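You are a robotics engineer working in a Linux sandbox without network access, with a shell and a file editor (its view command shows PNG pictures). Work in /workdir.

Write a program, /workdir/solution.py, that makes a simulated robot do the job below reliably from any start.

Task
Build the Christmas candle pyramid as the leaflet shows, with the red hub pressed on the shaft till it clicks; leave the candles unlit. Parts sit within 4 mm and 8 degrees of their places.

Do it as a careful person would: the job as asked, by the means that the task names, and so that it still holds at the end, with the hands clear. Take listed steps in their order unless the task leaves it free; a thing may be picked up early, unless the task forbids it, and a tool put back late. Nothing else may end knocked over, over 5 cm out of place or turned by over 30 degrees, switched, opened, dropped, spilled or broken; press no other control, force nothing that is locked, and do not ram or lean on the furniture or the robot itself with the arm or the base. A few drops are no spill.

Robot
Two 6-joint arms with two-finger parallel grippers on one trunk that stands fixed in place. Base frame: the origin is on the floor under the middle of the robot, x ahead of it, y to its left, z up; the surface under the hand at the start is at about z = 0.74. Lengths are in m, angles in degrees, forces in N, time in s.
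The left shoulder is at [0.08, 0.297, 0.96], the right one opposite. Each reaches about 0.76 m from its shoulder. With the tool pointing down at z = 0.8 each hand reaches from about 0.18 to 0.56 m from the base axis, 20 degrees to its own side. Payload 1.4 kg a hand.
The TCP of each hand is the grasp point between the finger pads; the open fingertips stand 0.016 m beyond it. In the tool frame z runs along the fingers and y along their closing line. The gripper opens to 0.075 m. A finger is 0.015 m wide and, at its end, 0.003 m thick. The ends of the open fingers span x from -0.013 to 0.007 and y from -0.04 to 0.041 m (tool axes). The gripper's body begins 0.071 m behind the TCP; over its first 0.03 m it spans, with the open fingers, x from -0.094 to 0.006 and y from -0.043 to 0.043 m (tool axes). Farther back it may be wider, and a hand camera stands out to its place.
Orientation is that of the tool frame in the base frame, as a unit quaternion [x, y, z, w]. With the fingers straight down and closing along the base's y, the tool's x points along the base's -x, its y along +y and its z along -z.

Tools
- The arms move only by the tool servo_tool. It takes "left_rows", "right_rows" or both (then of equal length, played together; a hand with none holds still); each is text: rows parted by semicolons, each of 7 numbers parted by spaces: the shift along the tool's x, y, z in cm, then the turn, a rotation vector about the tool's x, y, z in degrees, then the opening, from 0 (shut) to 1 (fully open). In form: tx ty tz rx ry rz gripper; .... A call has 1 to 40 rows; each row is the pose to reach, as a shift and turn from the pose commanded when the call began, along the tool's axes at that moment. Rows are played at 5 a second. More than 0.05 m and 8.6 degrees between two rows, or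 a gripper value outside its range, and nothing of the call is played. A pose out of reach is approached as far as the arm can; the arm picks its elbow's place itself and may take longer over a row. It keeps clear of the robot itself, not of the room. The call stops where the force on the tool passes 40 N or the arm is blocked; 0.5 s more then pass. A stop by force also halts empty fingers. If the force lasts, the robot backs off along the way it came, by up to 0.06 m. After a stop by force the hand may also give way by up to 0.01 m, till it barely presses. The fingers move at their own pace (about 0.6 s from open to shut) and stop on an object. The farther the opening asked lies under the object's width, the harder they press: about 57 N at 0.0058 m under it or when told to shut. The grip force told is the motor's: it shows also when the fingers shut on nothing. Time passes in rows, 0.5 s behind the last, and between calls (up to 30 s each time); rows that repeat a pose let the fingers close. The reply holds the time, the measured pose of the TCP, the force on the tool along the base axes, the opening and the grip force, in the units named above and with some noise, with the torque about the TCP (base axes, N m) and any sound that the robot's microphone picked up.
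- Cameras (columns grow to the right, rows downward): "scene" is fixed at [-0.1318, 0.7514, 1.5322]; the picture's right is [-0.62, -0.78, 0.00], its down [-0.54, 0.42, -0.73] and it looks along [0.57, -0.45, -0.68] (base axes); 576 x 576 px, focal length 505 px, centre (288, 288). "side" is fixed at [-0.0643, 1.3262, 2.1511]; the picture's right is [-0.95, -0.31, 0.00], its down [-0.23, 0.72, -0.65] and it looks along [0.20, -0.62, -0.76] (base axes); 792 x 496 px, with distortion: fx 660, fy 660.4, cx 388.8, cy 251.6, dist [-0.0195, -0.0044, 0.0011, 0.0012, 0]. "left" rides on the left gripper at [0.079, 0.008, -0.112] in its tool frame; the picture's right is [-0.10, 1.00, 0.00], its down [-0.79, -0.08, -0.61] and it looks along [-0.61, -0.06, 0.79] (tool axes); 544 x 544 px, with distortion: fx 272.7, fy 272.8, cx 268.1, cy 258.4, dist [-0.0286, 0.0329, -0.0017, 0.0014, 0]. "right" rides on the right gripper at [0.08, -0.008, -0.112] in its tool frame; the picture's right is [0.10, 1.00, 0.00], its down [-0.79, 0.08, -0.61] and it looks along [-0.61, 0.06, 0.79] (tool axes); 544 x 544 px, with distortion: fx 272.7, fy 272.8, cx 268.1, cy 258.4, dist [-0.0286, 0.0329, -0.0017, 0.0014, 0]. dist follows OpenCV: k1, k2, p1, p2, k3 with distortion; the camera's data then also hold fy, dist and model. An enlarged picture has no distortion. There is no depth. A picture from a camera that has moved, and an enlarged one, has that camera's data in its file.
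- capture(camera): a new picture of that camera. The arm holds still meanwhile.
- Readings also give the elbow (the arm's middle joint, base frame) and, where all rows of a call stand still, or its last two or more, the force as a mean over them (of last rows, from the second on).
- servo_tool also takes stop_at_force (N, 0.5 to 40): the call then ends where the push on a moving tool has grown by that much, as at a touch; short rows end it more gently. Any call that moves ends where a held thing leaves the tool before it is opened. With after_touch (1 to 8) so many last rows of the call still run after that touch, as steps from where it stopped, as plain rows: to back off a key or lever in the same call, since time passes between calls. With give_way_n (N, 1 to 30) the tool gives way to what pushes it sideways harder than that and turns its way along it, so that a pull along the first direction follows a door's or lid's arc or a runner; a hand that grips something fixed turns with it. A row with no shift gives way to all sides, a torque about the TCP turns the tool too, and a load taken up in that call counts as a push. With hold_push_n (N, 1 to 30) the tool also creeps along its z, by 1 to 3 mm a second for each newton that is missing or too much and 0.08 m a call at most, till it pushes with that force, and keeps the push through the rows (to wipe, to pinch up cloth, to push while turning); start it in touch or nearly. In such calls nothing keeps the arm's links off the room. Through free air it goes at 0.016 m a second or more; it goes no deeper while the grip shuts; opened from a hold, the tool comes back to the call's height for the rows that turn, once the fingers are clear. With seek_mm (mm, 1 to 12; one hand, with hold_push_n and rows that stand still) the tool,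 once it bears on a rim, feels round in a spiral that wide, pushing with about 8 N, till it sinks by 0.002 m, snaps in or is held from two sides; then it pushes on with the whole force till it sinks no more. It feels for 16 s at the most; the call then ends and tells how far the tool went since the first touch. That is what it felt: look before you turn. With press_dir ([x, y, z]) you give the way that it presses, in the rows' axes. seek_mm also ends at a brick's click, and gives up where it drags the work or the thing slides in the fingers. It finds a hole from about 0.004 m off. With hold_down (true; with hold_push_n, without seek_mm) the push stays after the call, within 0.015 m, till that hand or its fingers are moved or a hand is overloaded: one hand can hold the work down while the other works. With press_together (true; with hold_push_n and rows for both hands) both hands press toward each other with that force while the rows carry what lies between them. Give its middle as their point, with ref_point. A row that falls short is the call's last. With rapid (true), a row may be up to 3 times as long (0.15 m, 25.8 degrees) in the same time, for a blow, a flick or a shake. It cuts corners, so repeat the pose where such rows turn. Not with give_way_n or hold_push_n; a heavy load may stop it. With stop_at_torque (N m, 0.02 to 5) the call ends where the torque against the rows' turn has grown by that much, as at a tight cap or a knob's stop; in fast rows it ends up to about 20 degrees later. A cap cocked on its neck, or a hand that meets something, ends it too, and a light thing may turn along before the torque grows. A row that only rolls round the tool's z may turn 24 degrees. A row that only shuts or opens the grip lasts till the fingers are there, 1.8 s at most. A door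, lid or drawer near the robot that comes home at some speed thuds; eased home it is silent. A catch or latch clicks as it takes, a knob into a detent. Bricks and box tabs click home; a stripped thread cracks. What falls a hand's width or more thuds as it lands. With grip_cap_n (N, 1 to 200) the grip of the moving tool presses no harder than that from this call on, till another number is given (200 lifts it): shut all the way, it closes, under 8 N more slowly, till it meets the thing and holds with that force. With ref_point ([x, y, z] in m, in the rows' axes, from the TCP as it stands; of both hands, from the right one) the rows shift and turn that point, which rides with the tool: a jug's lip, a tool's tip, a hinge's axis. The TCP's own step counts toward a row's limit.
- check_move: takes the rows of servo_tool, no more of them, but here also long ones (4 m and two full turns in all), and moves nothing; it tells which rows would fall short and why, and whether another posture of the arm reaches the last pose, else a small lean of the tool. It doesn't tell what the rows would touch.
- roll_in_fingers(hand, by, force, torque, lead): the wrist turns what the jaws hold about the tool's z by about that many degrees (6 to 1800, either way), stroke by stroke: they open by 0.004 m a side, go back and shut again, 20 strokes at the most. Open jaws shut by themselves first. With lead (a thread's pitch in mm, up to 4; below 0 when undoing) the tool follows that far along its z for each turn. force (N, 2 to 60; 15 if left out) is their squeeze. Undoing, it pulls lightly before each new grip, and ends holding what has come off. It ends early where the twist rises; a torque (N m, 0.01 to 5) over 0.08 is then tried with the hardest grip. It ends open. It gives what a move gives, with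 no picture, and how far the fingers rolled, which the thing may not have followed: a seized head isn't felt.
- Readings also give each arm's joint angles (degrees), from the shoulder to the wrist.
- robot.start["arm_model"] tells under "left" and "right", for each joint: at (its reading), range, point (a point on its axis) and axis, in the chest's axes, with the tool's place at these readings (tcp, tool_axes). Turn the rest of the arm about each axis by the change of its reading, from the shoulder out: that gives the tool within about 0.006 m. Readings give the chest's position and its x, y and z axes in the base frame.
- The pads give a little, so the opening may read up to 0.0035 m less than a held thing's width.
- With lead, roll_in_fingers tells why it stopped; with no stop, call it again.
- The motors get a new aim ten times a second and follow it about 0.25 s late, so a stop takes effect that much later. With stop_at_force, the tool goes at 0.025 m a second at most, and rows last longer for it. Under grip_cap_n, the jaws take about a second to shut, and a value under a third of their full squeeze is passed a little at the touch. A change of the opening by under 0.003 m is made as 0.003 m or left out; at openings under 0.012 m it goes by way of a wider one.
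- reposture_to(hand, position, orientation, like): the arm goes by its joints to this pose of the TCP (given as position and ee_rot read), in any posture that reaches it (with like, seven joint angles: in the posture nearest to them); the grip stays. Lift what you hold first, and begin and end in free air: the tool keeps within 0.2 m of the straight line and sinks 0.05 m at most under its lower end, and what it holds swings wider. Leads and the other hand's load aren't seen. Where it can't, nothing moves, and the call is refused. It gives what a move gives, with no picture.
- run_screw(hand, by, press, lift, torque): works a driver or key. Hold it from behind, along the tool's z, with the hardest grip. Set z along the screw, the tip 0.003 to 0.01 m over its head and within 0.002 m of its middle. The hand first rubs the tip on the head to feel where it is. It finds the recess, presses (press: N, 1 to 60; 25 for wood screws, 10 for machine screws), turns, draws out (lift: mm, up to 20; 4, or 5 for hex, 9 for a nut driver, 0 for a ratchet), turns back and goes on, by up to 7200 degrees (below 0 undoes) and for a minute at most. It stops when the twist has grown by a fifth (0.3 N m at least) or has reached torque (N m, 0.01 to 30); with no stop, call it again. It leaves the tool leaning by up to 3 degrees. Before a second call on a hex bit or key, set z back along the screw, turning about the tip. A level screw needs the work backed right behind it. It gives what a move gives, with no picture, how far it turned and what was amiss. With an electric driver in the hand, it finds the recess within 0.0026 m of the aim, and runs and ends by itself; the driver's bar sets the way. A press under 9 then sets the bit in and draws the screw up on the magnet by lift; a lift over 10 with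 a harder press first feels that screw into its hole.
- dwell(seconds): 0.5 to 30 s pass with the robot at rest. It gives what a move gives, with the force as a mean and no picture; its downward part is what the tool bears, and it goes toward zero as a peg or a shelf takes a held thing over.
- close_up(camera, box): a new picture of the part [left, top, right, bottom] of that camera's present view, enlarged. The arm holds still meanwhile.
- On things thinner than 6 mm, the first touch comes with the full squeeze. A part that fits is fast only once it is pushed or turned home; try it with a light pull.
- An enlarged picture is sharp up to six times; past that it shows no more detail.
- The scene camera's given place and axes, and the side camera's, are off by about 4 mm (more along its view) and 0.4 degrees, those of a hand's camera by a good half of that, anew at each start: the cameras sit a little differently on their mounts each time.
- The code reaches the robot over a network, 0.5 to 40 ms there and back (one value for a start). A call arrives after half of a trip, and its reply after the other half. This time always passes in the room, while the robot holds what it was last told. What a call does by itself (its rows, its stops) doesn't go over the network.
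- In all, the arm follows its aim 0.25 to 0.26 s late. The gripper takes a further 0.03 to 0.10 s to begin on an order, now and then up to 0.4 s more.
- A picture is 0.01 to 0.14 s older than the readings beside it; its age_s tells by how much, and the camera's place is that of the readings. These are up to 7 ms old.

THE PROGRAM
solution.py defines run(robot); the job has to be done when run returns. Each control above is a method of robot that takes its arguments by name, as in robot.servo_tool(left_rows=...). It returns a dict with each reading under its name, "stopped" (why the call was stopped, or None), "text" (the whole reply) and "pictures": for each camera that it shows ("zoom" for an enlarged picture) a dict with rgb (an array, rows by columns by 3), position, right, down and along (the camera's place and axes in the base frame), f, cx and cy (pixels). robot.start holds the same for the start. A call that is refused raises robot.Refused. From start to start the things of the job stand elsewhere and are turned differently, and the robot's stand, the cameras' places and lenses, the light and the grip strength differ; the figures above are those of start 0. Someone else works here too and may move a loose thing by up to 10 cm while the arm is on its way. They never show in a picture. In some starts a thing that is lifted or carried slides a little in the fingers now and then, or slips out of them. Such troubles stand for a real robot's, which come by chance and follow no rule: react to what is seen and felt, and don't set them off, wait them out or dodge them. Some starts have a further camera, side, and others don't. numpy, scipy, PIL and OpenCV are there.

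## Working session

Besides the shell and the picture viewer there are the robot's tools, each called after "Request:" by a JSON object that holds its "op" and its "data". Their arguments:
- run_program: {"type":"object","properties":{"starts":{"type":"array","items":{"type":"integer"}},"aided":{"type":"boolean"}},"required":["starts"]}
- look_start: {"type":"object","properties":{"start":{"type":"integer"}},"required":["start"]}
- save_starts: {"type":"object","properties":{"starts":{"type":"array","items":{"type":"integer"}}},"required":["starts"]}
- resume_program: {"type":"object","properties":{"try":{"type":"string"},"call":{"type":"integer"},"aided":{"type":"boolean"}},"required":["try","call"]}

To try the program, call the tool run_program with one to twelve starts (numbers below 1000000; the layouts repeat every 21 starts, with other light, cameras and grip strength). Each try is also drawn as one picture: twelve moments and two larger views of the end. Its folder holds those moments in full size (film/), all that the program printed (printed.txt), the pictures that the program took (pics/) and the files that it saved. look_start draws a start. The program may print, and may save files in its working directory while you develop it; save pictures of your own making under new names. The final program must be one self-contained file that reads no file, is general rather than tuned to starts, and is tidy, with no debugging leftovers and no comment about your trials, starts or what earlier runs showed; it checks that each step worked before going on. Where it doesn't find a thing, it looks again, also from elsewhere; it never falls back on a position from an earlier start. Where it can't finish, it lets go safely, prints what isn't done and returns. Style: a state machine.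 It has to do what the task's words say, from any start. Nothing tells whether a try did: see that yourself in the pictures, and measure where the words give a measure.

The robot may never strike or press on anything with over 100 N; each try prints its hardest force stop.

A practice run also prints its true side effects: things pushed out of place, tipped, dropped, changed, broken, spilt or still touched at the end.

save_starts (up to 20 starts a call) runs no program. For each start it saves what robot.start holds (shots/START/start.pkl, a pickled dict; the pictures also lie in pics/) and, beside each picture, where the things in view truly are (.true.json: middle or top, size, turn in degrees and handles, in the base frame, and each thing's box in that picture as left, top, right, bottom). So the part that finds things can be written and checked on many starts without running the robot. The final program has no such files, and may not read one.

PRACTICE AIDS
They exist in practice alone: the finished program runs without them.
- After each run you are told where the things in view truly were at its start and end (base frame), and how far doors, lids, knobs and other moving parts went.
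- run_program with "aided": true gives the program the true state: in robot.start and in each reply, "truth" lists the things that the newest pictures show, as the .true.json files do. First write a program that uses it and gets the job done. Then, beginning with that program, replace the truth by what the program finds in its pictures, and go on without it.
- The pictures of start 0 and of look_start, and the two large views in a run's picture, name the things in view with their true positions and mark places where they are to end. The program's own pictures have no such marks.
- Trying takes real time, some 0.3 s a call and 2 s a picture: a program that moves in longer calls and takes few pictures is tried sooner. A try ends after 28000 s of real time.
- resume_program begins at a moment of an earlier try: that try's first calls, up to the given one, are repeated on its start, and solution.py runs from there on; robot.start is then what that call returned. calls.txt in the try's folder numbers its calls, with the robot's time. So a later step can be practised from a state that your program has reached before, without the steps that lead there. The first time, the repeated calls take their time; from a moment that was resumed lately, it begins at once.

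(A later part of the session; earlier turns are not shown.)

```bash
cd /workdir && awk '/^== /{n=$4} n>=540 && n<=600' runs/036_start84/dev.txt | cut -c1-220 | head -60; cat dev/t7.py; cat dev/calls.py
```

```text
== verify call 548 cpu 102
== choose call 548 cpu 102
== plan call 548 cpu 102
   route candle 10.4 [('left', 15, array([ 0.,  0., 56.]))] turn 75 7.4s
== steer call 548 cpu 109
   stroke base base left lean 22 at [ -0.57 101.36  26.32] 75 [0. 0. 0.] share 1.00 12.8
     look 131 tray 0.79/376 | l  -0.5   0.9   0.1   0.1   0.0   0.2 m3
       base      0.86/594  -0.3  -0.2   0.0   0.0   0.0  -0.2 | sd   0.3   0.2   0.0   0.0   0.0   0.1
      hover [0.5  0.54 0.48] droop [0. 0. 0.] warp [ 0.13  0.1  -0.21]
     look 132 tray 0.89/360 | l   0.4  -0.7   0.8   0.1  -0.0  -0.1 m6
       base      0.93/492   0.1   0.2  -0.0   0.0   0.0  -0.0 | sd   0.3   0.2   0.0   0.0   0.0   0.1
   grasp near [-0.51  1.5  -0.15] [ 1.69 -0.1   0.63]
      hover [-0.21 -0.42 -3.  ] droop [0.2  0.22 0.19] warp [ 0.19  0.05 -0.22]
      hover [-0.07 -0.64 -2.78] droop [ 0.12  0.05 -1.01] warp [ 0.19  0.05 -0.22]
      hover [-0.06 -0.15 -2.38] droop [ 0.09 -0.21 -2.12] warp [ 0.19  0.05 -0.22]
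     look 133 tray 0.90/353 | l   0.3   0.4   1.3   0.0  -0.1   0.0 m8
       base      0.93/446   0.2  -0.1  -0.0   0.0   0.0  -0.1 | sd   0.3   0.2   0.0   0.0   0.0   0.1
   grasp miss [0.79 0.13 3.05] [-4.25  1.51  8.02]
      hover [ 0.21 -0.34 -2.63] droop [ 0.07 -0.27 -2.5 ] warp [ 0.12 -0.03 -0.46]
      hover [ 0.22 -0.29 -2.62] droop [ 0.15 -0.41 -2.5 ] warp [ 0.12 -0.03 -0.46]
      hover [ 0.12 -0.29 -2.61] droop [ 0.24 -0.52 -2.5 ] warp [ 0.12 -0.03 -0.46]
     look 134 tray 0.92/345 | l   0.0   0.2   0.6   0.0  -0.0   0.0 m5
       base      0.92/447   0.1  -0.1  -0.0   0.0   0.0  -0.0 | sd   0.3   0.2   0.0   0.0   0.0   0.1
   grasp miss [0.71 0.14 3.05] [-4.08  2.5   9.93]
      hover [ 0.1  -0.5  -3.21] droop [ 0.29 -0.64 -2.5 ] warp [ 0.21  0.02 -0.17]
      hover [ 0.12 -0.34 -3.21] droop [ 0.33 -0.84 -2.5 ] warp [ 0.21  0.02 -0.17]
      hover [ 0.07 -0.21 -3.12] droop [ 0.37 -0.98 -2.5 ] warp [ 0.21  0.02 -0.17]
     look 135 tray 0.92/346 | l   0.3   0.3   0.6   0.0  -0.1   0.0 m3
       base      0.93/447   0.0  -0.1  -0.0   0.0   0.0   0.0 | sd   0.3   0.2   0.0   0.0   0.0   0.1
   grasp miss [0.76 0.19 3.12] [-5.47  2.21  9.4 ]
   width 10.200000000000001 8.0
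!! trouble Stopped('stopped in row 30 (left hand): the force on the tool passed its limit at 56 N (the readings are from after the stop); the commanded pose is now the measured one') 
== recover call 573 cpu 110
   settle left [ 1.62 -2.64 -2.55 -0.63 -0.34 -0.31] [ 0.   0.1 -0.3  0.   0.   0. ] 0.7999999999999545 None
   settle right [0. 0. 0. 0. 0. 0.] [0. 0. 0. 0. 0. 0.] 0.7000000000000455 None
== survey call 580 cpu 110
     look 136 tray 0.89/723 | l   3.2   0.8   0.4   0.0   0.1   0.2 m2
     look 137 tray 0.86/722 | l  -1.0  -0.7   0.6   0.0   0.1  -0.0 m2
     look 138 tray 0.80/658 | l  -0.8  -0.7  -0.1   0.0   0.0  -0.3 m4
     look 139 tray 0.83/737 | l  -1.3   0.4   0.6   0.0   0.1   0.2 m3
     look 140 tray 0.76/746 | l  -0.8  -0.7  -0.6  -0.0   0.0  -0.1 m2
     look 141 tray 0.80/802 | l   0.1  -1.0   0.1  -0.3  -0.1   0.1 m3
     look 142 tray 0.73/730 | l  -1.4   1.8  -0.6   0.2   0.0   0.1 m6
     look 143 tray 0.81/704 | r  -1.4  -0.6  -0.7  -0.0  -0.1   0.0 m2
     look 144 tray 0.88/851 | r   3.2  -0.2   0.8   0.0  -0.0  -0.2 m6
     look 145 tray 0.72/619 | r  -1.4  -0.3   0.7   0.1   0.0   0.2 m4
     look 146 tray 0.85/525 | r  -0.0  -0.5  -0.2  -0.0  -0.1  -0.1 m1
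     look 147 tray 0.79/749 | r  -1.2   0.7  -1.4   0.0   0.0   0.0 m5
   confirm base 0.62/1264 [  0.38 -14.25   0.22   0.07  -0.08  -6.73]
   confirm candle 0.95/141 [-0.18 -0.12 -0.27 -0.    0.01  0.  ]
   confirm candle 0.92/163 [-0.04 -0.05  0.15  0.    0.01  0.  ]
   confirm candle 0.91/136 [-0.12  0.02  0.09 -0.    0.01  0.  ]
   confirm candle 0.88/82 [-0.18 -0.02  0.05  0.    0.01 -0.01]
   confirm hub 0.93/600 [ 0.33 -0.18 -1.2   0.    0.01 -0.01]
   confirm paddle 0.92/387 [-0.24 -0.39  0.15 -1.1  -0.15  0.09]
   confirm paddle 0.92/334 [-0.75  0.07  0.28  0.14  0.93 -0.48]
   confirm paddle 0.83/262 [-0.13 -0.3   1.09  1.42  0.37  0.27]
   confirm paddle 0.83/250 [-0.47 -0.28  0.41 -0.42  0.11  0.13]
   confirm paddle 0.91/228 [-0.09  0.95 -0.05  1.8   0.07 -0.22]
   confirm paddle 0.85/231 [ 0.36 -0.52 -0.43 -1.32 -0.09  0.19]
from why import *
import sys
for run in sys.argv[1:]:
    job=job_at(run); w=job.world; k=w.kinds['paddle']
    for t in [p for p in w.named('paddle') if not p.parent]:
        print(run,t.T[:3,3]*1000,'roll %.0f'%(math.atan2(t.T[2,1],t.T[2,2])/DEG),'stem',np.round(apply(t.T,vec((0,0,.0183),(.05,0,.0183)))*1000).tolist())
        for a in w.arms:
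            T=t.T@k.grasps; st=np.array([T@pose((0,0,-d*MM)) for d in (0,8,18,35)]+[shifted(T,EZ*.025)]); q,room=a.angles(st); room=room.min(0)
            sp=w.space(a,[t],alone=True); ok=np.flatnonzero((T[:,2,2]<-.2)&(room>-.3))
            c=np.array([[sp.clearance(q[s,i],k.widths[i]+LEAVE_GAP)[0] for s in range(5)] for i in ok]).reshape(-1,5)
            for j in np.argsort(-c.min(1))[:14]:
                i=ok[j]
                if c[j].min()>-.0015: print('  ',a.side,i,np.round(c[j]*1000,1),'room %.2f'%room[i],'q',np.round(q[0,i]/DEG),'z',T[i,:3,2],'w %.0f'%(k.widths[i]*1000),np.round(apply(k.grasps[i],PADS)*1000))
# calls.py RUN a b : the calls' rows and replies
from base import *
import glob
d=sorted(glob.glob(f'/workdir/runs/{sys.argv[1]}'))[0]; a,b=int(sys.argv[2]),int(sys.argv[3])
np.set_printoptions(precision=1,suppress=True,linewidth=170)
for e in load(d):
    if e['name']!='note' and a<=e['n']<=b:
        r=e['r']; s=next((k[:-5] for k in e['kw'] if k.endswith('_rows')),None)
        if s: print(e['n'],s,len(e['kw'][s+'_rows'].split(';')),'rows t',r['time_s'],'pos',np.array(r[s+'_position'])*1000,'F',np.array(r[s+'_contact_force']),'w',r[s+'_gripper_width'],r['stopped'] or '',{k:v for k,v in e['kw'].items() if not k.endswith('_rows')} or '')
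        else: print(e['n'],e['name'],'pic',e['pic'])
        if len(sys.argv)>4 and s: print(r['text'])
```

```bash
cd /workdir/dev && export OMP_NUM_THREADS=1 OPENBLAS_NUM_THREADS=1 && python3 calls.py 036_start84 566 576; cd ..; awk '/^== /{n=$4} n>=580 && n<=700' runs/036_start84/dev.txt | grep -v "look\|hover\|confirm paddle\|confirm candle" | cut -c1-200 | head -70; grep -h "lag\|steered" runs/036_*/dev.txt | head -70
```

```text
566 close_up pic 343
567 left 1 rows t 614.8 pos [522.2 312.1 781. ] F [-4.7  1.5 11.1] w 0.024  
568 left 1 rows t 615.5 pos [522.2 312.  781. ] F [-6.4  1.9  9.1] w 0.024  
569 left 1 rows t 616.2 pos [522.3 311.9 781. ] F [-5.3  2.2  9.5] w 0.024  
570 capture pic 344
571 close_up pic 345
572 left 2 rows t 617.5 pos [522.7 310.2 782.2] F [-4.5  1.8 12.8] w 0.0102  
573 left 32 rows t 623.9 pos [437.7 260.9 789.4] F [-0.9  0.6  8.4] w 0.0 stopped in row 30 (left hand): the force on the tool passed its limit at 56 N (the readings are from after the stop); the commanded pose is now the measured one 
574 dwell pic 345
575 left 2 rows t 626.8 pos [438.7 260.6 789.5] F [-0.4 -0.4  3.2] w 0.0109  
576 left 6 rows t 628.5 pos [427.  248.4 818. ] F [ 1.6  1.2 -1.2] w 0.0109  
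== survey call 580 cpu 110
   confirm base 0.62/1264 [  0.38 -14.25   0.22   0.07  -0.08  -6.73]
   confirm hub 0.93/600 [ 0.33 -0.18 -1.2   0.    0.01 -0.01]
   confirm pillar 0.77/218 [ 0.69  0.39  0.54 -0.02 -0.01  0.01]
   confirm pillar 0.79/284 [0.26 0.46 0.15 0.   0.03 0.03]
   confirm pillar 0.81/188 [ 0.22 -0.87  0.34 -0.01  0.01 -0.02]
   confirm pillar 0.72/134 [ 0.33 -1.26  0.33 -0.    0.   -0.  ]
   confirm cross 0.84/863 [ 0.58 -0.94 -0.11 -0.02  0.07 -0.1 ]
   rotor 0.75 [-2.6]
   confirm turntable 0.82/557 [-0.15 -0.03 -0.11 -0.01 -0.01 -0.07]
   confirm tree 0.74/249 [ 0.25 -0.04 -0.05  0.01 -0.01 -0.  ]
   confirm tree 0.63/191 [-0.24  0.17  0.06 -0.01  0.    0.06]
   confirm snowman 0.56/267 [-0.05 -0.15  0.34 -0.    0.01 -0.02]
== choose call 617 cpu 117
== plan call 617 cpu 117
   route candle 11.6 [('left', 45, array([-0., -0., 56.]))] turn 0 3.6s
== take call 617 cpu 120
       candle    0.92/71   -0.3   0.0  -0.2  -0.0   0.3   0.0 | sd   0.4   1.1   1.3   1.1   0.4   2.5
       candle    0.83/60    0.0  -0.0  -0.0  -0.1  -0.0  -0.0 | sd   0.4   0.9   1.1   0.8   0.4   2.5
   grasp miss [-0.92 -1.77  0.54] [0.49 0.8  0.61]
       candle    0.87/60   -0.1  -0.0   0.1   0.0   0.1  -0.0 | sd   0.4   0.8   1.0   0.7   0.3   2.6
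   grasp miss [-0.47  1.    0.23] [-0.93  0.2   1.48]
   width 13.100000000000001 14.0
   lifted [ 0.76  1.1  -3.09]
       candle    0.72/53    0.0  -0.4  -0.3  -0.3  -0.1  -0.4 | sd   1.2   0.5   1.4   1.2   0.4   1.2
== plan call 632 cpu 121
   route candle 11.5 [] turn 0 0.0s
== put call 632 cpu 121
   put left lean 45 [52.52 73.46  6.  ] 11.5
   eyes 2 [array([ 0.07, -0.09, -0.99]), array([ 0.33,  0.79, -0.51])] 0.34439250077969596
       candle    0.63/186   1.2   0.3  -1.7  -0.1   0.3  -0.0 | sd   0.6   0.4   0.4   1.6   0.5   1.6
       base      0.95/537   0.1  -0.4  -0.0   0.0  -0.0  -0.2 | sd   0.2   0.3   0.1   0.0   0.0   0.1
   at [ -1.27  -2.04 -17.3 ] [-0.47  0.49  0.  ] short [-0.32 -1.3  -1.65] [-5.13 -1.8   1.4 ]
       candle    0.58/179   0.1  -0.1   0.1   0.1   0.2   0.1 | sd   0.5   0.3   0.3   1.6   0.5   1.6
       base      0.96/220   0.0   0.4   0.0   0.0   0.0   0.0 | sd   0.2   0.2   0.1   0.0   0.0   0.1
       candle    0.59/179   0.1  -0.2   0.1   0.1   0.2   0.1 | sd   0.7   0.4   0.4   4.0   0.6   4.1
       base      0.96/220   0.1   0.5   0.0   0.0   0.0   0.0 | sd   0.2   0.3   0.1   0.0   0.0   0.1
   at [-0.33 -0.39 -5.76] [-0.21  0.49  0.  ] short [-0.18 -1.74 -0.8 ] [0.67 1.4  1.41]
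       candle    0.77/158   0.3  -0.0   0.0  -0.0   0.2   0.0 | sd   0.6   0.4   0.6   1.6   0.7   1.6
       base      0.94/232  -0.0  -0.0   0.0   0.0   0.0  -0.1 | sd   0.2   0.3   0.1   0.0   0.0   0.1
   at [0.08 0.87 7.21] [0.02 0.14 0.  ] short [-0.49 -0.54  2.52] [ 6.12  3.   -1.18]
       candle    0.78/151   0.1   0.1  -0.1  -0.0   0.1  -0.1 | sd   0.6   0.5   0.6   1.6   0.7   1.7
       base      0.93/238  -0.1  -0.1  -0.0   0.0   0.0  -0.0 | sd   0.2   0.3   0.1   0.0   0.0   0.1
   at [-0.18  0.8  11.45] [0.38 0.13 0.  ] short [ 0.27  0.21 -0.01] [-2.16 -0.9   3.16]
       candle    0.74/228   0.2   0.7  -0.4   0.3   0.2  -0.2 | sd   0.6   0.3   0.3   0.4   0.6   6.2
       base      0.96/658   0.1  -0.0  -0.0   0.0   0.0   0.0 | sd   0.2   0.2   0.1   0.0   0.0   0.1
   final [-0.16  0.83 -0.32  0.57 -0.24 -0.  ] at [84.37 -0.57  6.32]
== verify call 658 cpu 122
== choose call 658 cpu 122
== steer call 658 cpu 122
   stroke base base left lean 27 at [-100.69    2.76   27.17] -58 [0. 0. 0.] share 1.00 10.0
       base      0.96/489  -0.2  -0.4  -0.0   0.0   0.0  -0.1 | sd   0.3   0.3   0.1   0.0   0.0   0.1
       base      0.92/387  -0.2  -0.0  -0.0   0.0   0.0   0.1 | sd   0.2   0.3   0.1   0.0   0.0   0.1
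   grasp near [ 0.25 -0.44  1.05] [-3.31  1.9   0.44]
       base      0.94/348   0.0   0.1  -0.0   0.0  -0.0   0.1 | sd   0.2   0.3   0.1   0.0   0.0   0.1
   grasp miss [ 0.35 -0.03  1.4 ] [-6.17  2.    3.59]
   width 10.6 8.0
   lag [ 1.26  4.81 -0.  ] [-3.04 -2.2   2.04]
   lag [ 1.26  4.81 -0.  ] [-3.04 -2.2   2.04]
   lag [ 1.26  4.81 -0.  ] [-3.04 -2.2   2.04]
   steered -57.17210401308147 [-1.76 -3.32 -0.  ] [-3.04 -2.2   2.04]
       base      0.85/454   0.0   0.3   0.0   0.0   0.0   0.4 | sd   0.2   0.4   0.1   0.0   0.0   0.2
   moved [-2.07 -3.31 -0.07] [  0.05   0.02 -56.64]
== choose call 675 cpu 123
== plan call 675 cpu 123
   route candle 12.9 [('left', 15, array([ 0., -0., 56.]))] turn 0 5.2s
== take call 675 cpu 127
       candle    0.82/68   -0.6  -0.1  -0.1  -0.1   0.0   0.0 | sd   0.9   0.5   1.3   0.5   0.9   2.5
       candle    0.80/86    0.2  -0.2  -0.0   0.0   0.0  -0.0 | sd   0.8   0.5   1.1   0.5   0.8   2.5
   grasp miss [ 0.81 -1.34  1.28] [-1.63  1.4   1.47]
   lag [ 1.91 -8.11 -0.  ] [-3.06  5.97  0.97]
   lag [ 2.77 -4.45 -0.  ] [-3.89  7.26  2.27]
   lag [ 2.48 -2.34 -0.  ] [-3.61  8.36  3.07]
   steered 74.08209116864616 [-3.39  4.97 -0.  ] [ 4.46 -2.77  5.15]
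   lag [ 6.79 -1.12 -0.  ] [-11.36   1.09   4.69]
   lag [ 5.36 -0.32 -0.  ] [-12.87   2.37   4.88]
   lag [ 4.84 -0.33 -0.  ] [-13.58   1.86   6.47]
   steered -72.40403644585135 [-4.98  1.44  0.  ] [-7.62  0.33  1.93]
   lag [ 1.54 -1.29  0.  ] [-2.42 -4.71  2.87]
   lag [ 1.54 -1.29  0.  ] [-2.42 -4.71  2.87]
   lag [ 1.54 -1.29  0.  ] [-2.42 -4.71  2.87]
   steered -59.69810125298694 [-3.25  0.53 -0.  ] [-2.42 -4.71  2.87]
   lag [ 1.13 -1.67 -0.  ] [-5.94 -8.13 -1.38]
   lag [ 1.13 -1.67 -0.  ] [-5.94 -8.13 -1.38]
   lag [ 1.13 -1.67 -0.  ] [-5.94 -8.13 -1.38]
   steered -79.65749331771602 [-1.2   2.83  0.  ] [-5.94 -8.13 -1.38]
   lag [-0.97  0.03  0.  ] [-5.45 -3.63 -1.88]
   lag [-0.97  0.03  0.  ] [-5.45 -3.63 -1.88]
   lag [-0.97  0.03  0.  ] [-5.45 -3.63 -1.88]
   steered -12.326781382678803 [ 1.24  0.39 -0.  ] [-5.45 -3.63 -1.88]
   lag [0.6  0.45 0.  ] [-7.35 -1.54 -2.71]
   lag [0.6  0.45 0.  ] [-7.35 -1.54 -2.71]
   lag [0.6  0.45 0.  ] [-7.35 -1.54 -2.71]
   steered 29.78884002089844 [-0.73 -1.   -0.  ] [-7.35 -1.54 -2.71]
   lag [ 1.23  1.14 -0.  ] [-6.25  7.45 -1.45]
   lag [ 1.23  1.14 -0.  ] [-6.25  7.45 -1.45]
   lag [ 1.23  1.14 -0.  ] [-6.25  7.45 -1.45]
   steered 92.07745359508993 [-2.16 -2.4   0.  ] [-6.25  7.45 -1.45]
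   lag [ 0.55 -0.21  0.  ] [-5.62 -9.08 -1.29]
   lag [ 0.55 -0.21  0.  ] [-5.62 -9.08 -1.29]
   lag [ 0.55 -0.21  0.  ] [-5.62 -9.08 -1.29]
   steered -49.80660971953687 [-0.63 -0.8  -0.  ] [-5.62 -9.08 -1.29]
   lag [0.   0.47 0.  ] [-5.63 -8.38 -0.18]
   lag [0.   0.47 0.  ] [-5.63 -8.38 -0.18]
   lag [0.   0.47 0.  ] [-5.63 -8.38 -0.18]
   steered -12.064508717762761 [ 0.25 -0.58 -0.  ] [-5.63 -8.38 -0.18]
   lag [ 1.26  4.81 -0.  ] [-3.04 -2.2   2.04]
   lag [ 1.26  4.81 -0.  ] [-3.04 -2.2   2.04]
   lag [ 1.26  4.81 -0.  ] [-3.04 -2.2   2.04]
   steered -57.17210401308147 [-1.76 -3.32 -0.  ] [-3.04 -2.2   2.04]
   lag [0.44 0.4  0.  ] [-4.1  -0.39  0.02]
   lag [0.44 0.4  0.  ] [-4.1  -0.39  0.02]
   lag [0.44 0.4  0.  ] [-4.1  -0.39  0.02]
   steered -29.691592285277874 [-0.89 -0.   -0.  ] [-4.1  -0.39  0.02]
   lag [ 0.32  0.02 -0.  ] [-6.59 -2.09 -0.52]
   lag [ 0.32  0.02 -0.  ] [-6.59 -2.09 -0.52]
   lag [ 0.32  0.02 -0.  ] [-6.59 -2.09 -0.52]
   steered -59.94949082381559 [ 0.   -0.04  0.  ] [-6.59 -2.09 -0.52]
   lag [1.01 1.9  0.  ] [-3.07  2.41 -1.45]
   lag [1.01 1.9  0.  ] [-3.07  2.41 -1.45]
   lag [1.01 1.9  0.  ] [-3.07  2.41 -1.45]
   steered 103.52197572164911 [-0.12 -3.37 -0.  ] [-3.07  2.41 -1.45]
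   lag [ 4.48  0.52 -0.  ] [-9.33  8.79  0.01]
   lag [ 4.48  0.52 -0.  ] [-9.33  8.79  0.01]
   lag [ 4.48  0.52 -0.  ] [-9.33  8.79  0.01]
   steered 73.9809440148703 [-3.21 -1.16 -0.  ] [-9.33  8.79  0.01]
   lag [ 0.68  5.68 -0.  ] [ 3.49 -4.67  0.58]
   lag [ 1.07  1.22 -0.  ] [-0.51 -4.09  1.19]
   lag [ 1.07  1.22 -0.  ] [-0.51 -4.09  1.19]
   steered -70.7247552122925 [-2.39 -3.31  0.  ] [ 0.92 -0.62  3.02]
   lag [-0.33 -0.91 -0.  ] [-8.46  2.27  0.23]
   lag [-0.33 -0.91 -0.  ] [-8.46  2.27  0.23]
   lag [-0.33 -0.91 -0.  ] [-8.46  2.27  0.23]
   steered -59.7350448994494 [-0.51  0.3   0.  ] [-8.46  2.27  0.23]
   lag [ 0.15 -0.42 -0.  ] [-4.7  -6.35 -0.77]
   lag [ 0.15 -0.42 -0.  ] [-4.7  -6.35 -0.77]
   lag [ 0.15 -0.42 -0.  ] [-4.7  -6.35 -0.77]
   steered -59.806709037836534 [0.34 0.69 0.  ] [-4.7  -6.35 -0.77]
   lag [-0.02 -0.97  0.  ] [-4.49 -7.05 -2.77]
   lag [-0.02 -0.97  0.  ] [-4.49 -7.05 -2.77]
```

```bash
cd /workdir/dev && export OMP_NUM_THREADS=1 OPENBLAS_NUM_THREADS=1 && python3 t7.py 036_start97; cat top.py | head -40; cat lm.py | head -30
```

```text
036_start97 [ 27.66 155.81   3.75] roll -84 stem [[24.0, 138.0, 6.0], [-24.0, 147.0, 12.0]]
from dry import *
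def top(w,low=(-.28,.05),high=(.15,.45),s=1500,hands=False):
    H_,W_=int((high[0]-low[0])*s),int((high[1]-low[1])*s); im=np.full((H_,W_,3),255,np.uint8)
    P=[];C=[]
    for t in [w.tray]+w.things+(w.hands() if hands else []):
        p=apply(t.T,t.shape.skin); k=np.clip((p[:,2:]+.01)/.05,0,1)
        c=vec(220,220,220)*(1-k*.8) if t is w.tray else vec(0,0,200)+0*k if t not in w.things else vec(255,200,0)*(1-k)+vec(200,0,0)*k
        P.append(p);C.append(c)
    P,C=np.vstack(P),np.vstack(C)
    for i in np.argsort(P[:,2]): cv2.circle(im,(int((high[1]-P[i,1])*s),int((high[0]-P[i,0])*s)),3,tuple(map(int,C[i])),-1)
    return im
if __name__=='__main__':
    ims=[]
    for k in sys.argv[1:]:
        w=(job_at(surveyed(int(k[1:])),43) if k[0]=='s' else at_end(int(k))).world; im=top(w,s=900); cv2.putText(im,k,(5,20),0,.7,(0,0,0),2); ims.append(im)
    save('../tmp/a.png',grid(ims,4))
# lm.py SIZE COLS run:look[.view] ... -> tmp/a.png
import sys,cv2,glob,numpy as np
size=int(sys.argv[1]); cols=int(sys.argv[2]); ims=[]
for arg in sys.argv[3:]:
    if ':' in arg: r,a=arg.split(':'); run='/workdir/runs/'+r
    else: a=arg
    if a[0]=='p':
        ims.append(cv2.imread(glob.glob(f'{run}/pics/{int(a[1:]):03d}_*.png')[0])); continue
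    k,*w=a.split('.'); im=cv2.imread(f'{run}/look{int(k):03d}.jpg'); n=im.shape[1]//im.shape[0]
    for i in (map(int,w) if w else range(n)):
        t=im[:,i*im.shape[0]:(i+1)*im.shape[0]].copy(); cv2.putText(t,f'{run.split("start")[1]}:{k}.{i}',(4,20),0,.7,(0,255,255),2); ims.append(t)
ims=[cv2.resize(i,(size,size),interpolation=cv2.INTER_AREA) for i in ims]; ims+=[ims[0]*0]*(-len(ims)%cols)
cv2.imwrite('/workdir/tmp/a.png',np.vstack([np.hstack(ims[k:k+cols]) for k in range(0,len(ims),cols)]))
```

View /workdir/runs/036_start97/film.png

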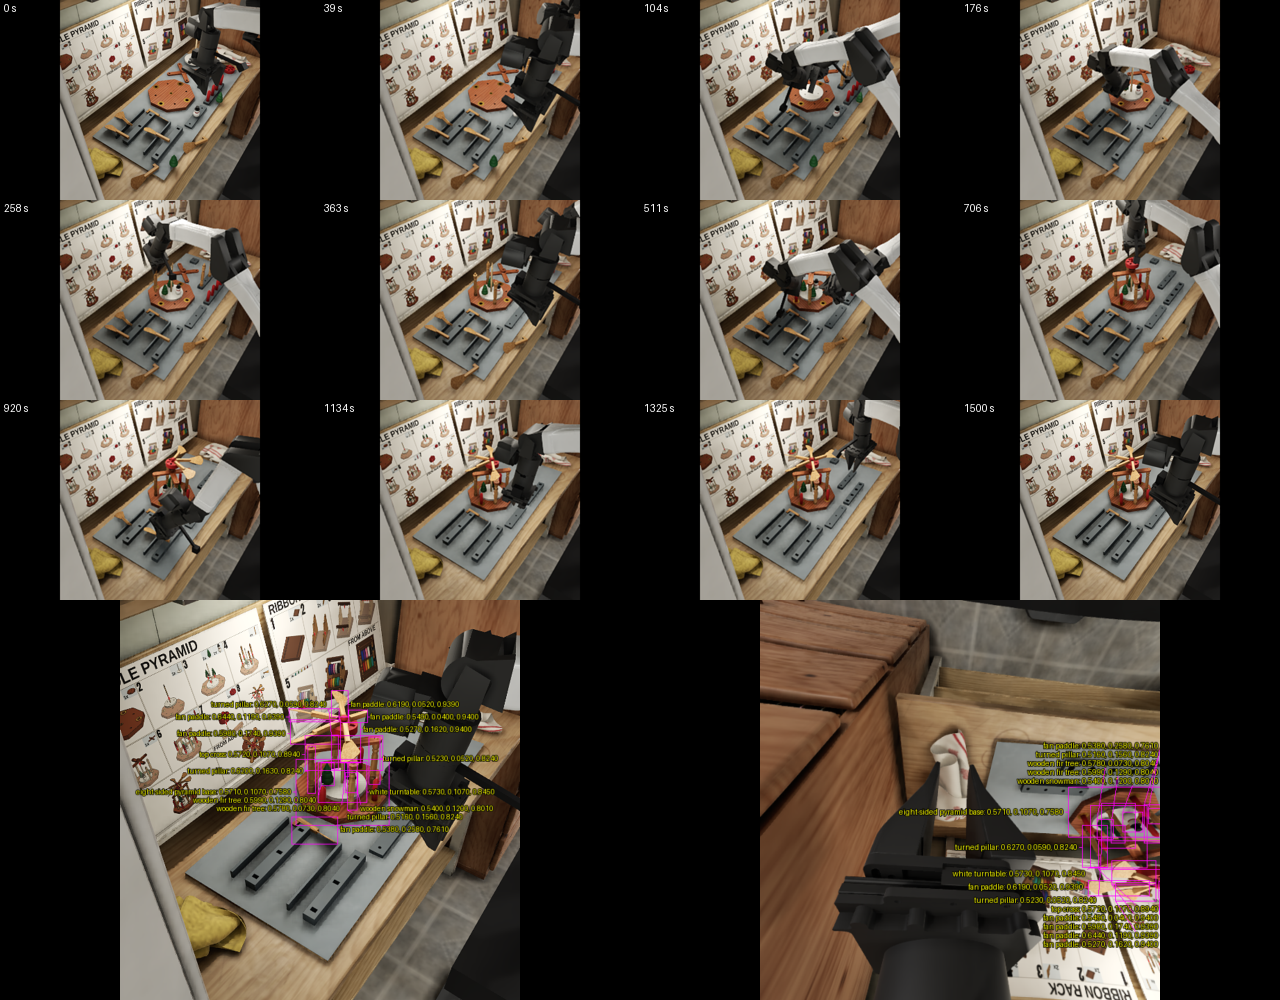

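```bash
cd /workdir/dev && export OMP_NUM_THREADS=1 OPENBLAS_NUM_THREADS=1 && cat off.py | head -70; ls ../runs/036_start97/ck*; grep -n "route paddle" ../runs/036_start97/dev.txt | cut -c1-200 | head -30; grep "route paddle" ../tmp/dry13.txt | cut -c1-200
```

```text
# offline harness: restore a checkpoint on a stand-in robot, replay the logged looks
from base import *
import glob,pickle
from fake import Fake
_h=open('/workdir/dev/hook.py').read(); exec(_h[_h.index('_ARM='):_h.index('_choose=')])
def log(*a): print(*a)
import base as _b; _b.log=log
def rundir(run): return sorted(glob.glob(f'/workdir/runs/{run}') or glob.glob(f'/workdir/runs/{run}*'))[0]
_kinds={}; _prep=Kind.prepare
def _prep2(self,arm):
    if self.name not in _kinds: _prep(self,arm); _kinds[self.name]=self.grasps,self.widths,self.costs,self.square
    self.grasps,self.widths,self.costs,self.square=_kinds[self.name]
Kind.prepare=_prep2
make_kinds=functools.cache(make_kinds); tray_shape=functools.cache(tray_shape); palm_shape=functools.cache(palm_shape); finger_shape=functools.cache(finger_shape); camera_shape=functools.cache(camera_shape)
def job_at(run,ck='end'):
    d=rundir(run); r=Fake(int(d.split('start')[1])%21,False); r.n=0; job=Job(r)
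    c=pickle.load(open(f'{d}/end.pkl' if ck=='end' else f'{d}/ck{ck:04d}.pkl','rb')); restore(job,c)
    for a in job.world.arms:
        r.T[a.side]=a.command; r.r[a.side+'_position']=list(a.command[:3,3]); r.r[a.side+'_ee_rot']=list(Rotation.from_matrix(a.command[:3,:3]).as_quat()); r.r[a.side+'_gripper_width']=a.width
    return job
def set_state(w,st):
    fr=w.parts+[None]*0
    for a,d in zip(w.arms,st['arms']):
        a.hand.local=d['T']; a.camera.local=d['cam']; a.stalk.local=pose(d['cam'][:3,3]); a.width=d['width']; a.gain=d['gain']; a.held=None
        for f,s in zip(a.fingers,(1,-1)): f.local=pose((0,s*a.width/2,0))
    for t,(n,T,p) in zip(w.parts,st['things']):
        t.known=n!='?'; t.parent=None; t.local=T
    for t,(n,T,p) in zip(w.parts,st['things']):
        if p is not None:
            Frame.attach(t,w.parts[p] if p>=0 else w.arms[p+2].hand)
            if p<0: w.arms[p+2].held=t
def notes(run):
    d=rundir(run); L=load(d); P={}
    for e in L:
        if e['name']!='note' and e['r']['pictures'] and e['name']!='start': P[e['pic']]=e
    return {e['kw']['id']:dict(e['kw'],n=e['n'],get=lambda e=e:[(pic(d,P[k]),s) for k,s in e['kw']['pics']]) for e in L if e['name']=='note' and e['tag']=='fit'}
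def views_of(w,n,when='after'):
    set_state(w,n[when]); arm={a.side:a for a in w.arms}
    return [View(p,arm[s].camera,arm[s].gain) for p,s in n['get']()]
def kept(w,N,ids):
    return [v.keep(w.hands()) for i in ids for v in views_of(w,N[i])]
../runs/036_start97/ck0043.pkl
../runs/036_start97/ck0081.pkl
../runs/036_start97/ck0125.pkl
../runs/036_start97/ck0162.pkl
../runs/036_start97/ck0195.pkl
../runs/036_start97/ck0237.pkl
../runs/036_start97/ck0274.pkl
../runs/036_start97/ck0312.pkl
../runs/036_start97/ck0352.pkl
../runs/036_start97/ck0414.pkl
../runs/036_start97/ck0435.pkl
../runs/036_start97/ck0471.pkl
../runs/036_start97/ck0496.pkl
../runs/036_start97/ck0534.pkl
../runs/036_start97/ck0571.pkl
../runs/036_start97/ck0609.pkl
../runs/036_start97/ck0651.pkl
../runs/036_start97/ck0672.pkl
../runs/036_start97/ck0713.pkl
../runs/036_start97/ck0750.pkl
../runs/036_start97/ck0767.pkl
../runs/036_start97/ck0804.pkl
../runs/036_start97/ck0818.pkl
../runs/036_start97/ck0854.pkl
../runs/036_start97/ck0875.pkl
../runs/036_start97/ck0928.pkl
../runs/036_start97/ck0971.pkl
../runs/036_start97/ck1009.pkl
../runs/036_start97/ck1048.pkl
../runs/036_start97/ck1087.pkl
../runs/036_start97/ck1126.pkl
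../runs/036_start97/ck1169.pkl
../runs/036_start97/ck1207.pkl
../runs/036_start97/ck1246.pkl
../runs/036_start97/ck1285.pkl
843:   route paddle 6.6 [('right', 90, array([34., -7., 18.]))] turn 0 3.0s
862:   route paddle 9.0 [] turn 0 0.0s
902:   route paddle 5.8 [('left', 90, array([47., -7., 18.]))] turn 0 2.0s
916:   route paddle 6.2 [] turn 0 0.0s
956:   route paddle 4.5 [('left', 48, array([35.,  0., 19.]))] turn -45 19.7s
987:   route paddle 6.2 [('left', 48, array([32.,  0., 25.]))] turn 0 1.4s
1002:   route paddle 7.5 [] turn 0 0.1s
1042:   route paddle 4.0 [('left', 42, array([35.,  0., 19.]))] turn -75 16.5s
1070:   route paddle 6.4 [('left', 42, array([33.,  0., 25.]))] turn 0 0.8s
1084:   route paddle 8.0 [] turn 0 0.0s
1124:   route paddle 3.4 [('left', 55, array([19., -2., 25.])), ('right', 90, array([50.,  5., 18.]))] turn 90 11.0s
1167:   route paddle 5.4 [('left', 55, array([19., -2., 25.])), ('right', 90, array([50.,  5., 18.]))] turn 0 15.4s
1181:   route paddle 6.5 [('left', 54, array([20., -0., 26.])), ('right', 90, array([50.,  5., 18.]))] turn 0 0.3s
1197:   route paddle 9.0 [] turn 0 0.0s
1237:   route paddle 0.0 [] turn 0 0.8s
1282:   route paddle 0.0 [] turn 0 0.3s
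1322:   route paddle 0.0 [] turn 0 0.7s
1362:   route paddle 0.0 [] turn 0 0.5s
1402:   route paddle 0.0 [] turn 0 0.3s
1442:   route paddle 0.0 [] turn 0 0.5s
1492:   route paddle 0.0 [] turn 0 0.5s
1532:   route paddle 0.0 [] turn 0 0.3s
1572:   route paddle 0.0 [] turn 0 0.5s
1612:   route paddle 0.0 [] turn 0 0.4s
   route paddle 6.5 [('left', 42, array([33.,  0., 25.]))] turn 0 2.6s
   route paddle 8.0 [] turn 0 0.0s
   route paddle 4.3 [('left', 90, array([36., -6., 18.]))] turn 0 30.1s
   route paddle 6.1 [] turn 0 0.0s
   route paddle 4.7 [('left', 42, array([35.,  0., 19.]))] turn -45 12.8s
   route paddle 6.4 [('left', 42, array([33.,  0., 25.]))] turn 0 1.1s
   route paddle 7.9 [] turn 0 0.0s
   route paddle 5.3 [('left', 55, array([19., -2., 25.])), ('right', 90, array([50.,  5., 18.]))] turn 0 9.1s
   route paddle 6.1 [('left', 54, array([19.,  0., 25.])), ('right', 90, array([50.,  5., 18.]))] turn 0 0.3s
   route paddle 8.6 [] turn 0 0.0s
   route paddle 10.0 [('left', 90, array([48., -6., 18.])), ('right', 105, array([ 4.,  0., 13.])), ('left', 30, array([32.,  0., 25.]))] turn 0 9.4s
   route paddle 10.0 [('left', 90, array([48., -6., 18.])), ('right', 105, array([ 4.,  0., 13.])), ('left', 30, array([32.,  0., 25.]))] turn 0 3.5s
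   route paddle 11.9 [('right', 105, array([ 4.,  0., 13.])), ('left', 30, array([36.,  0., 19.]))] turn 0 0.2s
   route paddle 12.9 [] turn 0 0.0s
   route paddle 0.8 [('left', 90, array([33., -7., 18.])), ('right', 180, array([ 3.,  0., 13.])), ('left', 42, array([33.,  0., 25.]))] turn -60 3.8s
   route paddle 0.8 [('left', 90, array([33., -7., 18.])), ('right', 180, array([ 3.,  0., 13.])), ('left', 42, array([33.,  0., 25.]))] turn 0 4.0s
   route paddle 6.9 [('left', 90, array([33., -7., 18.])), ('right', 150, array([ 2.,  0., 16.])), ('left', 42, array([35.,  0., 19.]))] turn 0 1.9s
   route paddle 6.9 [('right', 150, array([ 2., -0., 16.])), ('left', 42, array([35.,  0., 19.]))] turn 0 0.2s
   route paddle 7.9 [] turn 0 0.0s
```

```bash
cd /workdir && cat dev/why.py dev/dry.py; cat src/c_parts.py | sed -n 1,118p
```

```text
from dry import *
def why(w,a,q,opening,skip):
    out={}
    for t in [w.tray]+[t for t in w.things if t not in skip]:
        d=hand_distance(a,apply(inv(a.pose_at(q)),apply(t.T,t.shape.skin)),opening).min()
        if d<.005: out[getattr(getattr(t,'kind',0),'name','tray')]=round(float(d)*1000,1)
    T,balls=a.pose_at(q),a.balls_at(q); c=apply(T,hand_points(a,opening,'corners'))
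    for i in range(len(ROOM)):
        for n,d in (('room',box_distance(c,ROOM[i:i+1]).min()),('roomball',(box_distance(balls,ROOM[i:i+1])-LINK_RADII).min())):
            if d<.005: out[n+str(i)]=round(float(d)*1000,1)
    d=box_distance(apply(inv(a.stand),c),TRUNK).min()-.005
    if d<.005: out['trunk']=round(float(d)*1000,1)
    d=(box_distance(apply(inv(a.stand),balls[5:]),TRUNK)-LINK_RADII[5:]).min()
    if d<.005: out['trunkball']=round(float(d)*1000,1)
    return out
if __name__=='__main__':
  for L in map(int,sys.argv[1:]):
    job=at_end(L); w=job.world; R=job.router(); k=R.kind
    for t in R.things:
        if any(R.taking(a,t).any() for a in w.arms): continue
        print('L',L,k.name,t.T[:3,3]*1000,'x',t.T[:3,0],'z',t.T[:3,2])
        for a in w.arms:
            T=t.T@k.grasps; q,room=a.angles(np.array([T,T@pose((0,0,-BACK_OFF)),shifted(T,EZ*.025)])); room=room.min(0); ok=np.flatnonzero(room>.04)
            sp=w.space(a,[t],alone=True); c=np.array([[sp.clearance(q[s,i],k.widths[i]+TAKE_GAP)[0] for s in range(3)] for i in ok]).reshape(-1,3)
            print(' ',a.side,len(ok))
            for j in np.argsort(-c.min(1))[:4]:
                i=ok[j]; print('    ',c[j]*1000,'z',T[i,:3,2],'x',T[i,:3,0],'w %.0f'%(k.widths[i]*1000),apply(k.grasps[i],(-.003,0,.008))*1000,why(w,a,q[c[j].argmin(),i],k.widths[i]+TAKE_GAP,[t]))
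# dry run: the logic on a kinematic stand-in with perfect sight, from the survey checkpoints
from off import *
import off,sys,traceback
def surveyed(k):
    return [os.path.basename(os.path.dirname(p)) for p in sorted(glob.glob(f'/workdir/runs/02[067]_start{k}/ck0043.pkl'))][-1]
OUT=[]
def _log(*a): OUT.append(' '.join(map(str,a)))
import base as _b
_b.log=off.log=_log
class F:
    views=[]
def sight(self,eyes,things,*a,**k):
    eyes[0].robot.pics+=len(eyes)+1
    return F
Hands.sight=sight; Hands.face=Hands.try_swings=lambda *a:None
def study(self,thing):
    if not thing.facing[0]: self.world.go_to_see(thing,-thing.T[:3,0]-.5*EZ); thing.facing[0]=1
Hands.study=study
_press=Hands.press
def press(self,thing,grip): _press(self,thing,grip); grip.arm.clicks+=1
Hands.press=press
Job.survey=lambda self:None
_co=Hands.close_on
def close_on(self,thing,grip):
    grip.arm.robot.held[grip.arm.side]=grip.width; return _co(self,thing,grip)
Hands.close_on=close_on
def insert(self,eyes,seat,*a):
    arm=eyes[0]; thing=arm.held
    arm.glide(shifted(seat.goal(thing),EZ*(seat.depth+5*MM))@inv(thing.local),.01); arm.glide(seat.goal(thing)@inv(thing.local),.01); thing.local=inv(arm.hand.T)@seat.goal(thing)
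    arm.robot.calls+=6; arm.robot.pics+=15
Hands.insert=insert
FRICTION_LAG[:]=0
_way=Space.way
def way(self,a,b,*k):
    t=time.time(); r=_way(self,a,b,*k); t=time.time()-t
    if r is not None:
        q=np.vstack([np.linspace(u,v,25) for u,v in zip([a,*r],r)]); c=self.clearance(q,*k)
        if t>1.5 or len(r)>4 or c.min()<min(c[0],c[-1],.008)-.002: _log('      way %.1fs n=%d min %.1f ends %.1f %.1f'%(t,len(r),c.min()*1e3,c[0]*1e3,c[-1]*1e3))
    else: _log('      no way %.1fs'%t,self.clearance([a,b],*k)*1000)
    return r
Space.way=way
def dry(k,stop=None):
    job=job_at(surveyed(k),43); OUT.clear(); t=time.time(); state=job.choose; n=0
    for a in job.world.arms: a.state[STRAY]=0; a.state[DRIFT]=0
    job.snowman.facing[:]=0; job.hub.local=pose(job.hub.middle*(1,1,0),rz(yaw_of(job.hub.T)))
    try:
        while state and n<400:
            n+=1; OUT.append('== '+state.__name__)
            state=state()
            if job.step and job.step.name==stop: break
    except Exception as e:
        OUT.append('!! '+repr(e)+' '+' < '.join(f.name for f in traceback.extract_tb(e.__traceback__)[::-1]))
        if not isinstance(e,Blocked): traceback.print_exc()
    c=collections.Counter(OUT); r=job.robot
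    open(f'/workdir/tmp/dry{k}.txt','w').write('\n'.join(l for l in OUT if not l.startswith(('==','   grasp','   width','   final','   steered','   push','      hover','   lifted')))+'\n')
    pickle.dump(checkpoint(job),open(f'/workdir/tmp/dry{k}.pkl','wb'))
    print(k,'kit %.0f %.0f'%tuple(inv(job.world.arms[0].stand)[:2,3]*1000),'seated',sum(p.seat is not None for p in job.world.parts),'over',c['== hand_over'],'steer',c['== steer'],'calls',r.calls,'pics',r.pics,'%.0fs'%(time.time()-t),job.step and job.step.name,OUT[-1] if OUT[-1][0]=='!' else '',flush=True)
    return job
def at_end(k):
    job=job_at(surveyed(k),43); restore(job,pickle.load(open(f'/workdir/tmp/dry{k}.pkl','rb')))
    r=job.robot
    for a in job.world.arms:
        r.T[a.side]=a.command; r.r[a.side+'_position']=list(a.command[:3,3]); r.r[a.side+'_ee_rot']=list(Rotation.from_matrix(a.command[:3,:3]).as_quat()); r.r[a.side+'_gripper_width']=a.width; r.held[a.side]=a.width
    job.step=next((step for step in job.steps if job.free_seats(step)),None)
    return job
def lean_of(G): return np.round(np.arccos(np.clip(-G[...,2,2],-1,1))/DEG)
if __name__=='__main__':
    for k in sys.argv[1:]: dry(int(k))


# ---------------------------------------------------------------------------------------------
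# The kit. The world frame is the tray's: origin on its top, x away from the robot, y to the left.
# ---------------------------------------------------------------------------------------------

TABLE_EDGE = -265 * MM
PADS = vec(-3, 0, 6) * MM


def tray_shape():
    """The board with its racks for pillars, candles, figures and paddles."""
    s = Shape(2.5, 4.5).box(-212, 129.6, -380, 380, -9, 0, TRAY, foot=False)
    s.box(-102, -74, -290, -124, 0, 12, TRAY).box(-176, -148, -215, -39, 0, 12, TRAY).box(-178, -146, -16, 128, 0, 10, TRAY)
    for y in (0, 56, 112):
        s.disc((-162, y), 3.5, 10, HOLE, TRAY)
    for x in (-140.1, -4.1):
        s.box(x - 12.9, x + 12.7, 153, 337, 0, 20, TRAY).box(x + 44.2, x + 49.8, 153, 337, 0, 19.8, TRAY)
        for y in (170, 245, 320):
            s.mark(rectangle(x - 6.1, x + 6.1, y - 3.9, y + 3.9), 20, HOLE, TRAY)
    return s.done()


def base_shape():
    s = Shape(1.5, 5).prism(ring(102.7 / math.cos(math.pi / 8), 8, math.pi / 8), 0, 18, TEAK)
    for centre in ring(73.5, 4, math.pi / 4):
        s.disc(centre, 4.6, 18, HOLE, TEAK)
    for centre in ring(85, 4):
        s.disc(centre, 7.4, 18, HOLE, BRASS).disc(centre, 15, 18, BRASS, TEAK)
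    return s.disc((0, 0), 4.2, 18, HOLE, BRASS).disc((0, 0), 8, 18, BRASS, TEAK).done(4)


def cross_shape():
    s = Shape()
    for k in range(2):
        s.prism(rectangle(-85.2, 85.2, -10.7, 10.7, 5.5), 0, 9, TEAK, pose(rotation=rz((k + 0.5) * math.pi / 2)))
    for centre in ring(73.5, 4, math.pi / 4):
        s.disc(centre, 5, 9, HOLE, TEAK)
    s.lathe([(17, 0), (17, 9), (13.7, 11.5), (13.7, 22.5), (12.2, 24)], TEAK)
    return s.disc((0, 0), 4.9, 24, HOLE, TEAK).done(4)


def turntable_shape():
    s = Shape().lathe([(55.9, 13.9), (55.9, 23.05)], WHITE, creases=(1,))
    s.lathe([(2.5, 0), (3.7, 2), (3.7, 13.9)], PINE)
    s.lathe([(4, 23.05), (4, 163), (3, 164), (2.5, 164), (2.5, 177.6), (1.3, 180)], PINE)
    for centre in ring(35, 3, math.pi):
        s.disc(centre, 3.4, 23.05, HOLE, WHITE)
    return s.done(3)


def hub_shape():
    s = Shape().lathe([(27, 0), (28.9, 2), (28.9, 20)], RED, creases=(2,))
    s.lathe([(7, 20), (5, 24), (8, 31), (6.2, 36.6), (4.2, 38)], RED)
    for k in range(6):
        s.mark(rectangle(13.2, 24.8, -3.7, 3.7) @ rz(k * math.pi / 3)[:2, :2].T, 20, HOLE, RED)
    return s.done(6)


def pillar_shape():
    half = [(8, 10), (8, 24.3), (5.6, 28.5), (7.6, 33.3), (5.6, 38.5), (7.5, 48.5)]
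    return Shape().lathe([(2.6, 0), (4, 1.8), (4, 10)] + half + [(r, 136 - z) for r, z in half[::-1]]
                         + [(4, 126), (4, 135), (2.5, 137)], PINE).done()


def candle_shape():
    return Shape().lathe([(5.8, 0), (7, 1.5), (7, 66), (1.3, 74)], RED).done()


def tree_shape():
    s = Shape().lathe([(1.8, 0), (3, 1.2), (3, 7), (9, 7), (9, 10), (4.5, 10), (4.5, 15)], PINE)
    return s.lathe([(15, 15), (15, 23.6), (10.5, 28), (12, 28), (12, 36.7), (7.7, 41), (9, 41), (9, 49.7), (5, 54),
                    (6, 54), (0.7, 67)], GREEN).done()


def snowman_shape():
    """It faces along x."""
    s = Shape().lathe([(1.8, 0), (3, 1.2), (3, 7)], PINE)
    s.lathe([(8.6, 7), (11.9, 10.8), (13.7, 15), (14, 19.2), (13.2, 23.5), (11, 27.7), (8.6, 30.2)], WHITE)
    s.lathe([(9.2, 30.2), (9.2, 32.6)], RED).lathe([(8, 32.6), (9.5, 35.4), (10, 38.4), (9.4, 41.7), (7.6, 45)], WHITE)
    for radius, angle, z in ((14.6, 0, 19), (13.5, 0, 24.5), (10, 21, 42), (10, -21, 42)):
        s.spot(polar(radius, angle * DEG, z), HOLE)
    for radius in (11, 12, 13, 14):
        s.spot(vec(radius, 0, 38.5), ORANGE)
    return s.lathe([(11, 45), (11, 47.4), (7, 47.4), (7, 59)], BLACK).done()


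def paddle_shape():
    """Origin at the middle of the tenon's end; x along the stem, z up."""
    along = pose((0, 0, 0), vec((0, 0, 1), (1, 0, 0), (0, 1, 0)))
    s = Shape().prism(rectangle(-5, 5, 13, 23.7, 0.7), -5.1, 56.7, PINE, along, sharp=False)
    s.box(-5.1, 5.1, -3.1, 3.1, 0, 13, PINE, sharp=False)
    half = vec((52.3, 9), (96, 21.8), (99.5, 21.4), (102.4, 19.4), (106.8, 12.8), (110.7, 4.7))
    s.prism(np.vstack([half * (1, -1), half[::-1]]), -1, 1, PINE, pose((0, 0, 18.3), rx(30.5 * DEG)), sharp=False)
    return s.done()


def finger_shape(side):
    """The finger on the tool's +y or -y side, measured from its pad."""
    s = Shape(1.5)
    cuts = [with_z(rectangle(back, 6, *sorted((side * inner, side * outer))), z) for z, back, inner, outer in
            ((14.5, -6.4, 0, 2.7), (-12, -30, 0.9, 7.1), (-50, -64, 2.7, 23.2), (-63.5, -97, 2.7, 24.5))]
    for upper, lower in zip(cuts, cuts[1:]):
        s.loft(lower, upper, BLACK, sharp=False, foot=False, lid=upper is cuts[0])
    s.box(-97, 7, *sorted((side * -8, side * 25)), -72, -63.5)
    return s.done()


def palm_shape():
    """The gripper's body and motor."""
    s = Shape(grain=7).box(-95, 7, -44, 44, -92, -64).box(-95, -70, -16, 16, -112, -92)
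    return s.prism(ring(30, 12, 0, (-44, 0)), -196, -92).done()


def camera_shape():
    """The hand camera on its stalk, in the tool's axes but from the lens."""
    s = Shape().box(-98, 0, -6, 6, -18, -6)
    return s.box(-12, 12, -14, 14, -26, -3, frame=pose(rotation=ry(-38 * DEG))).done()
```

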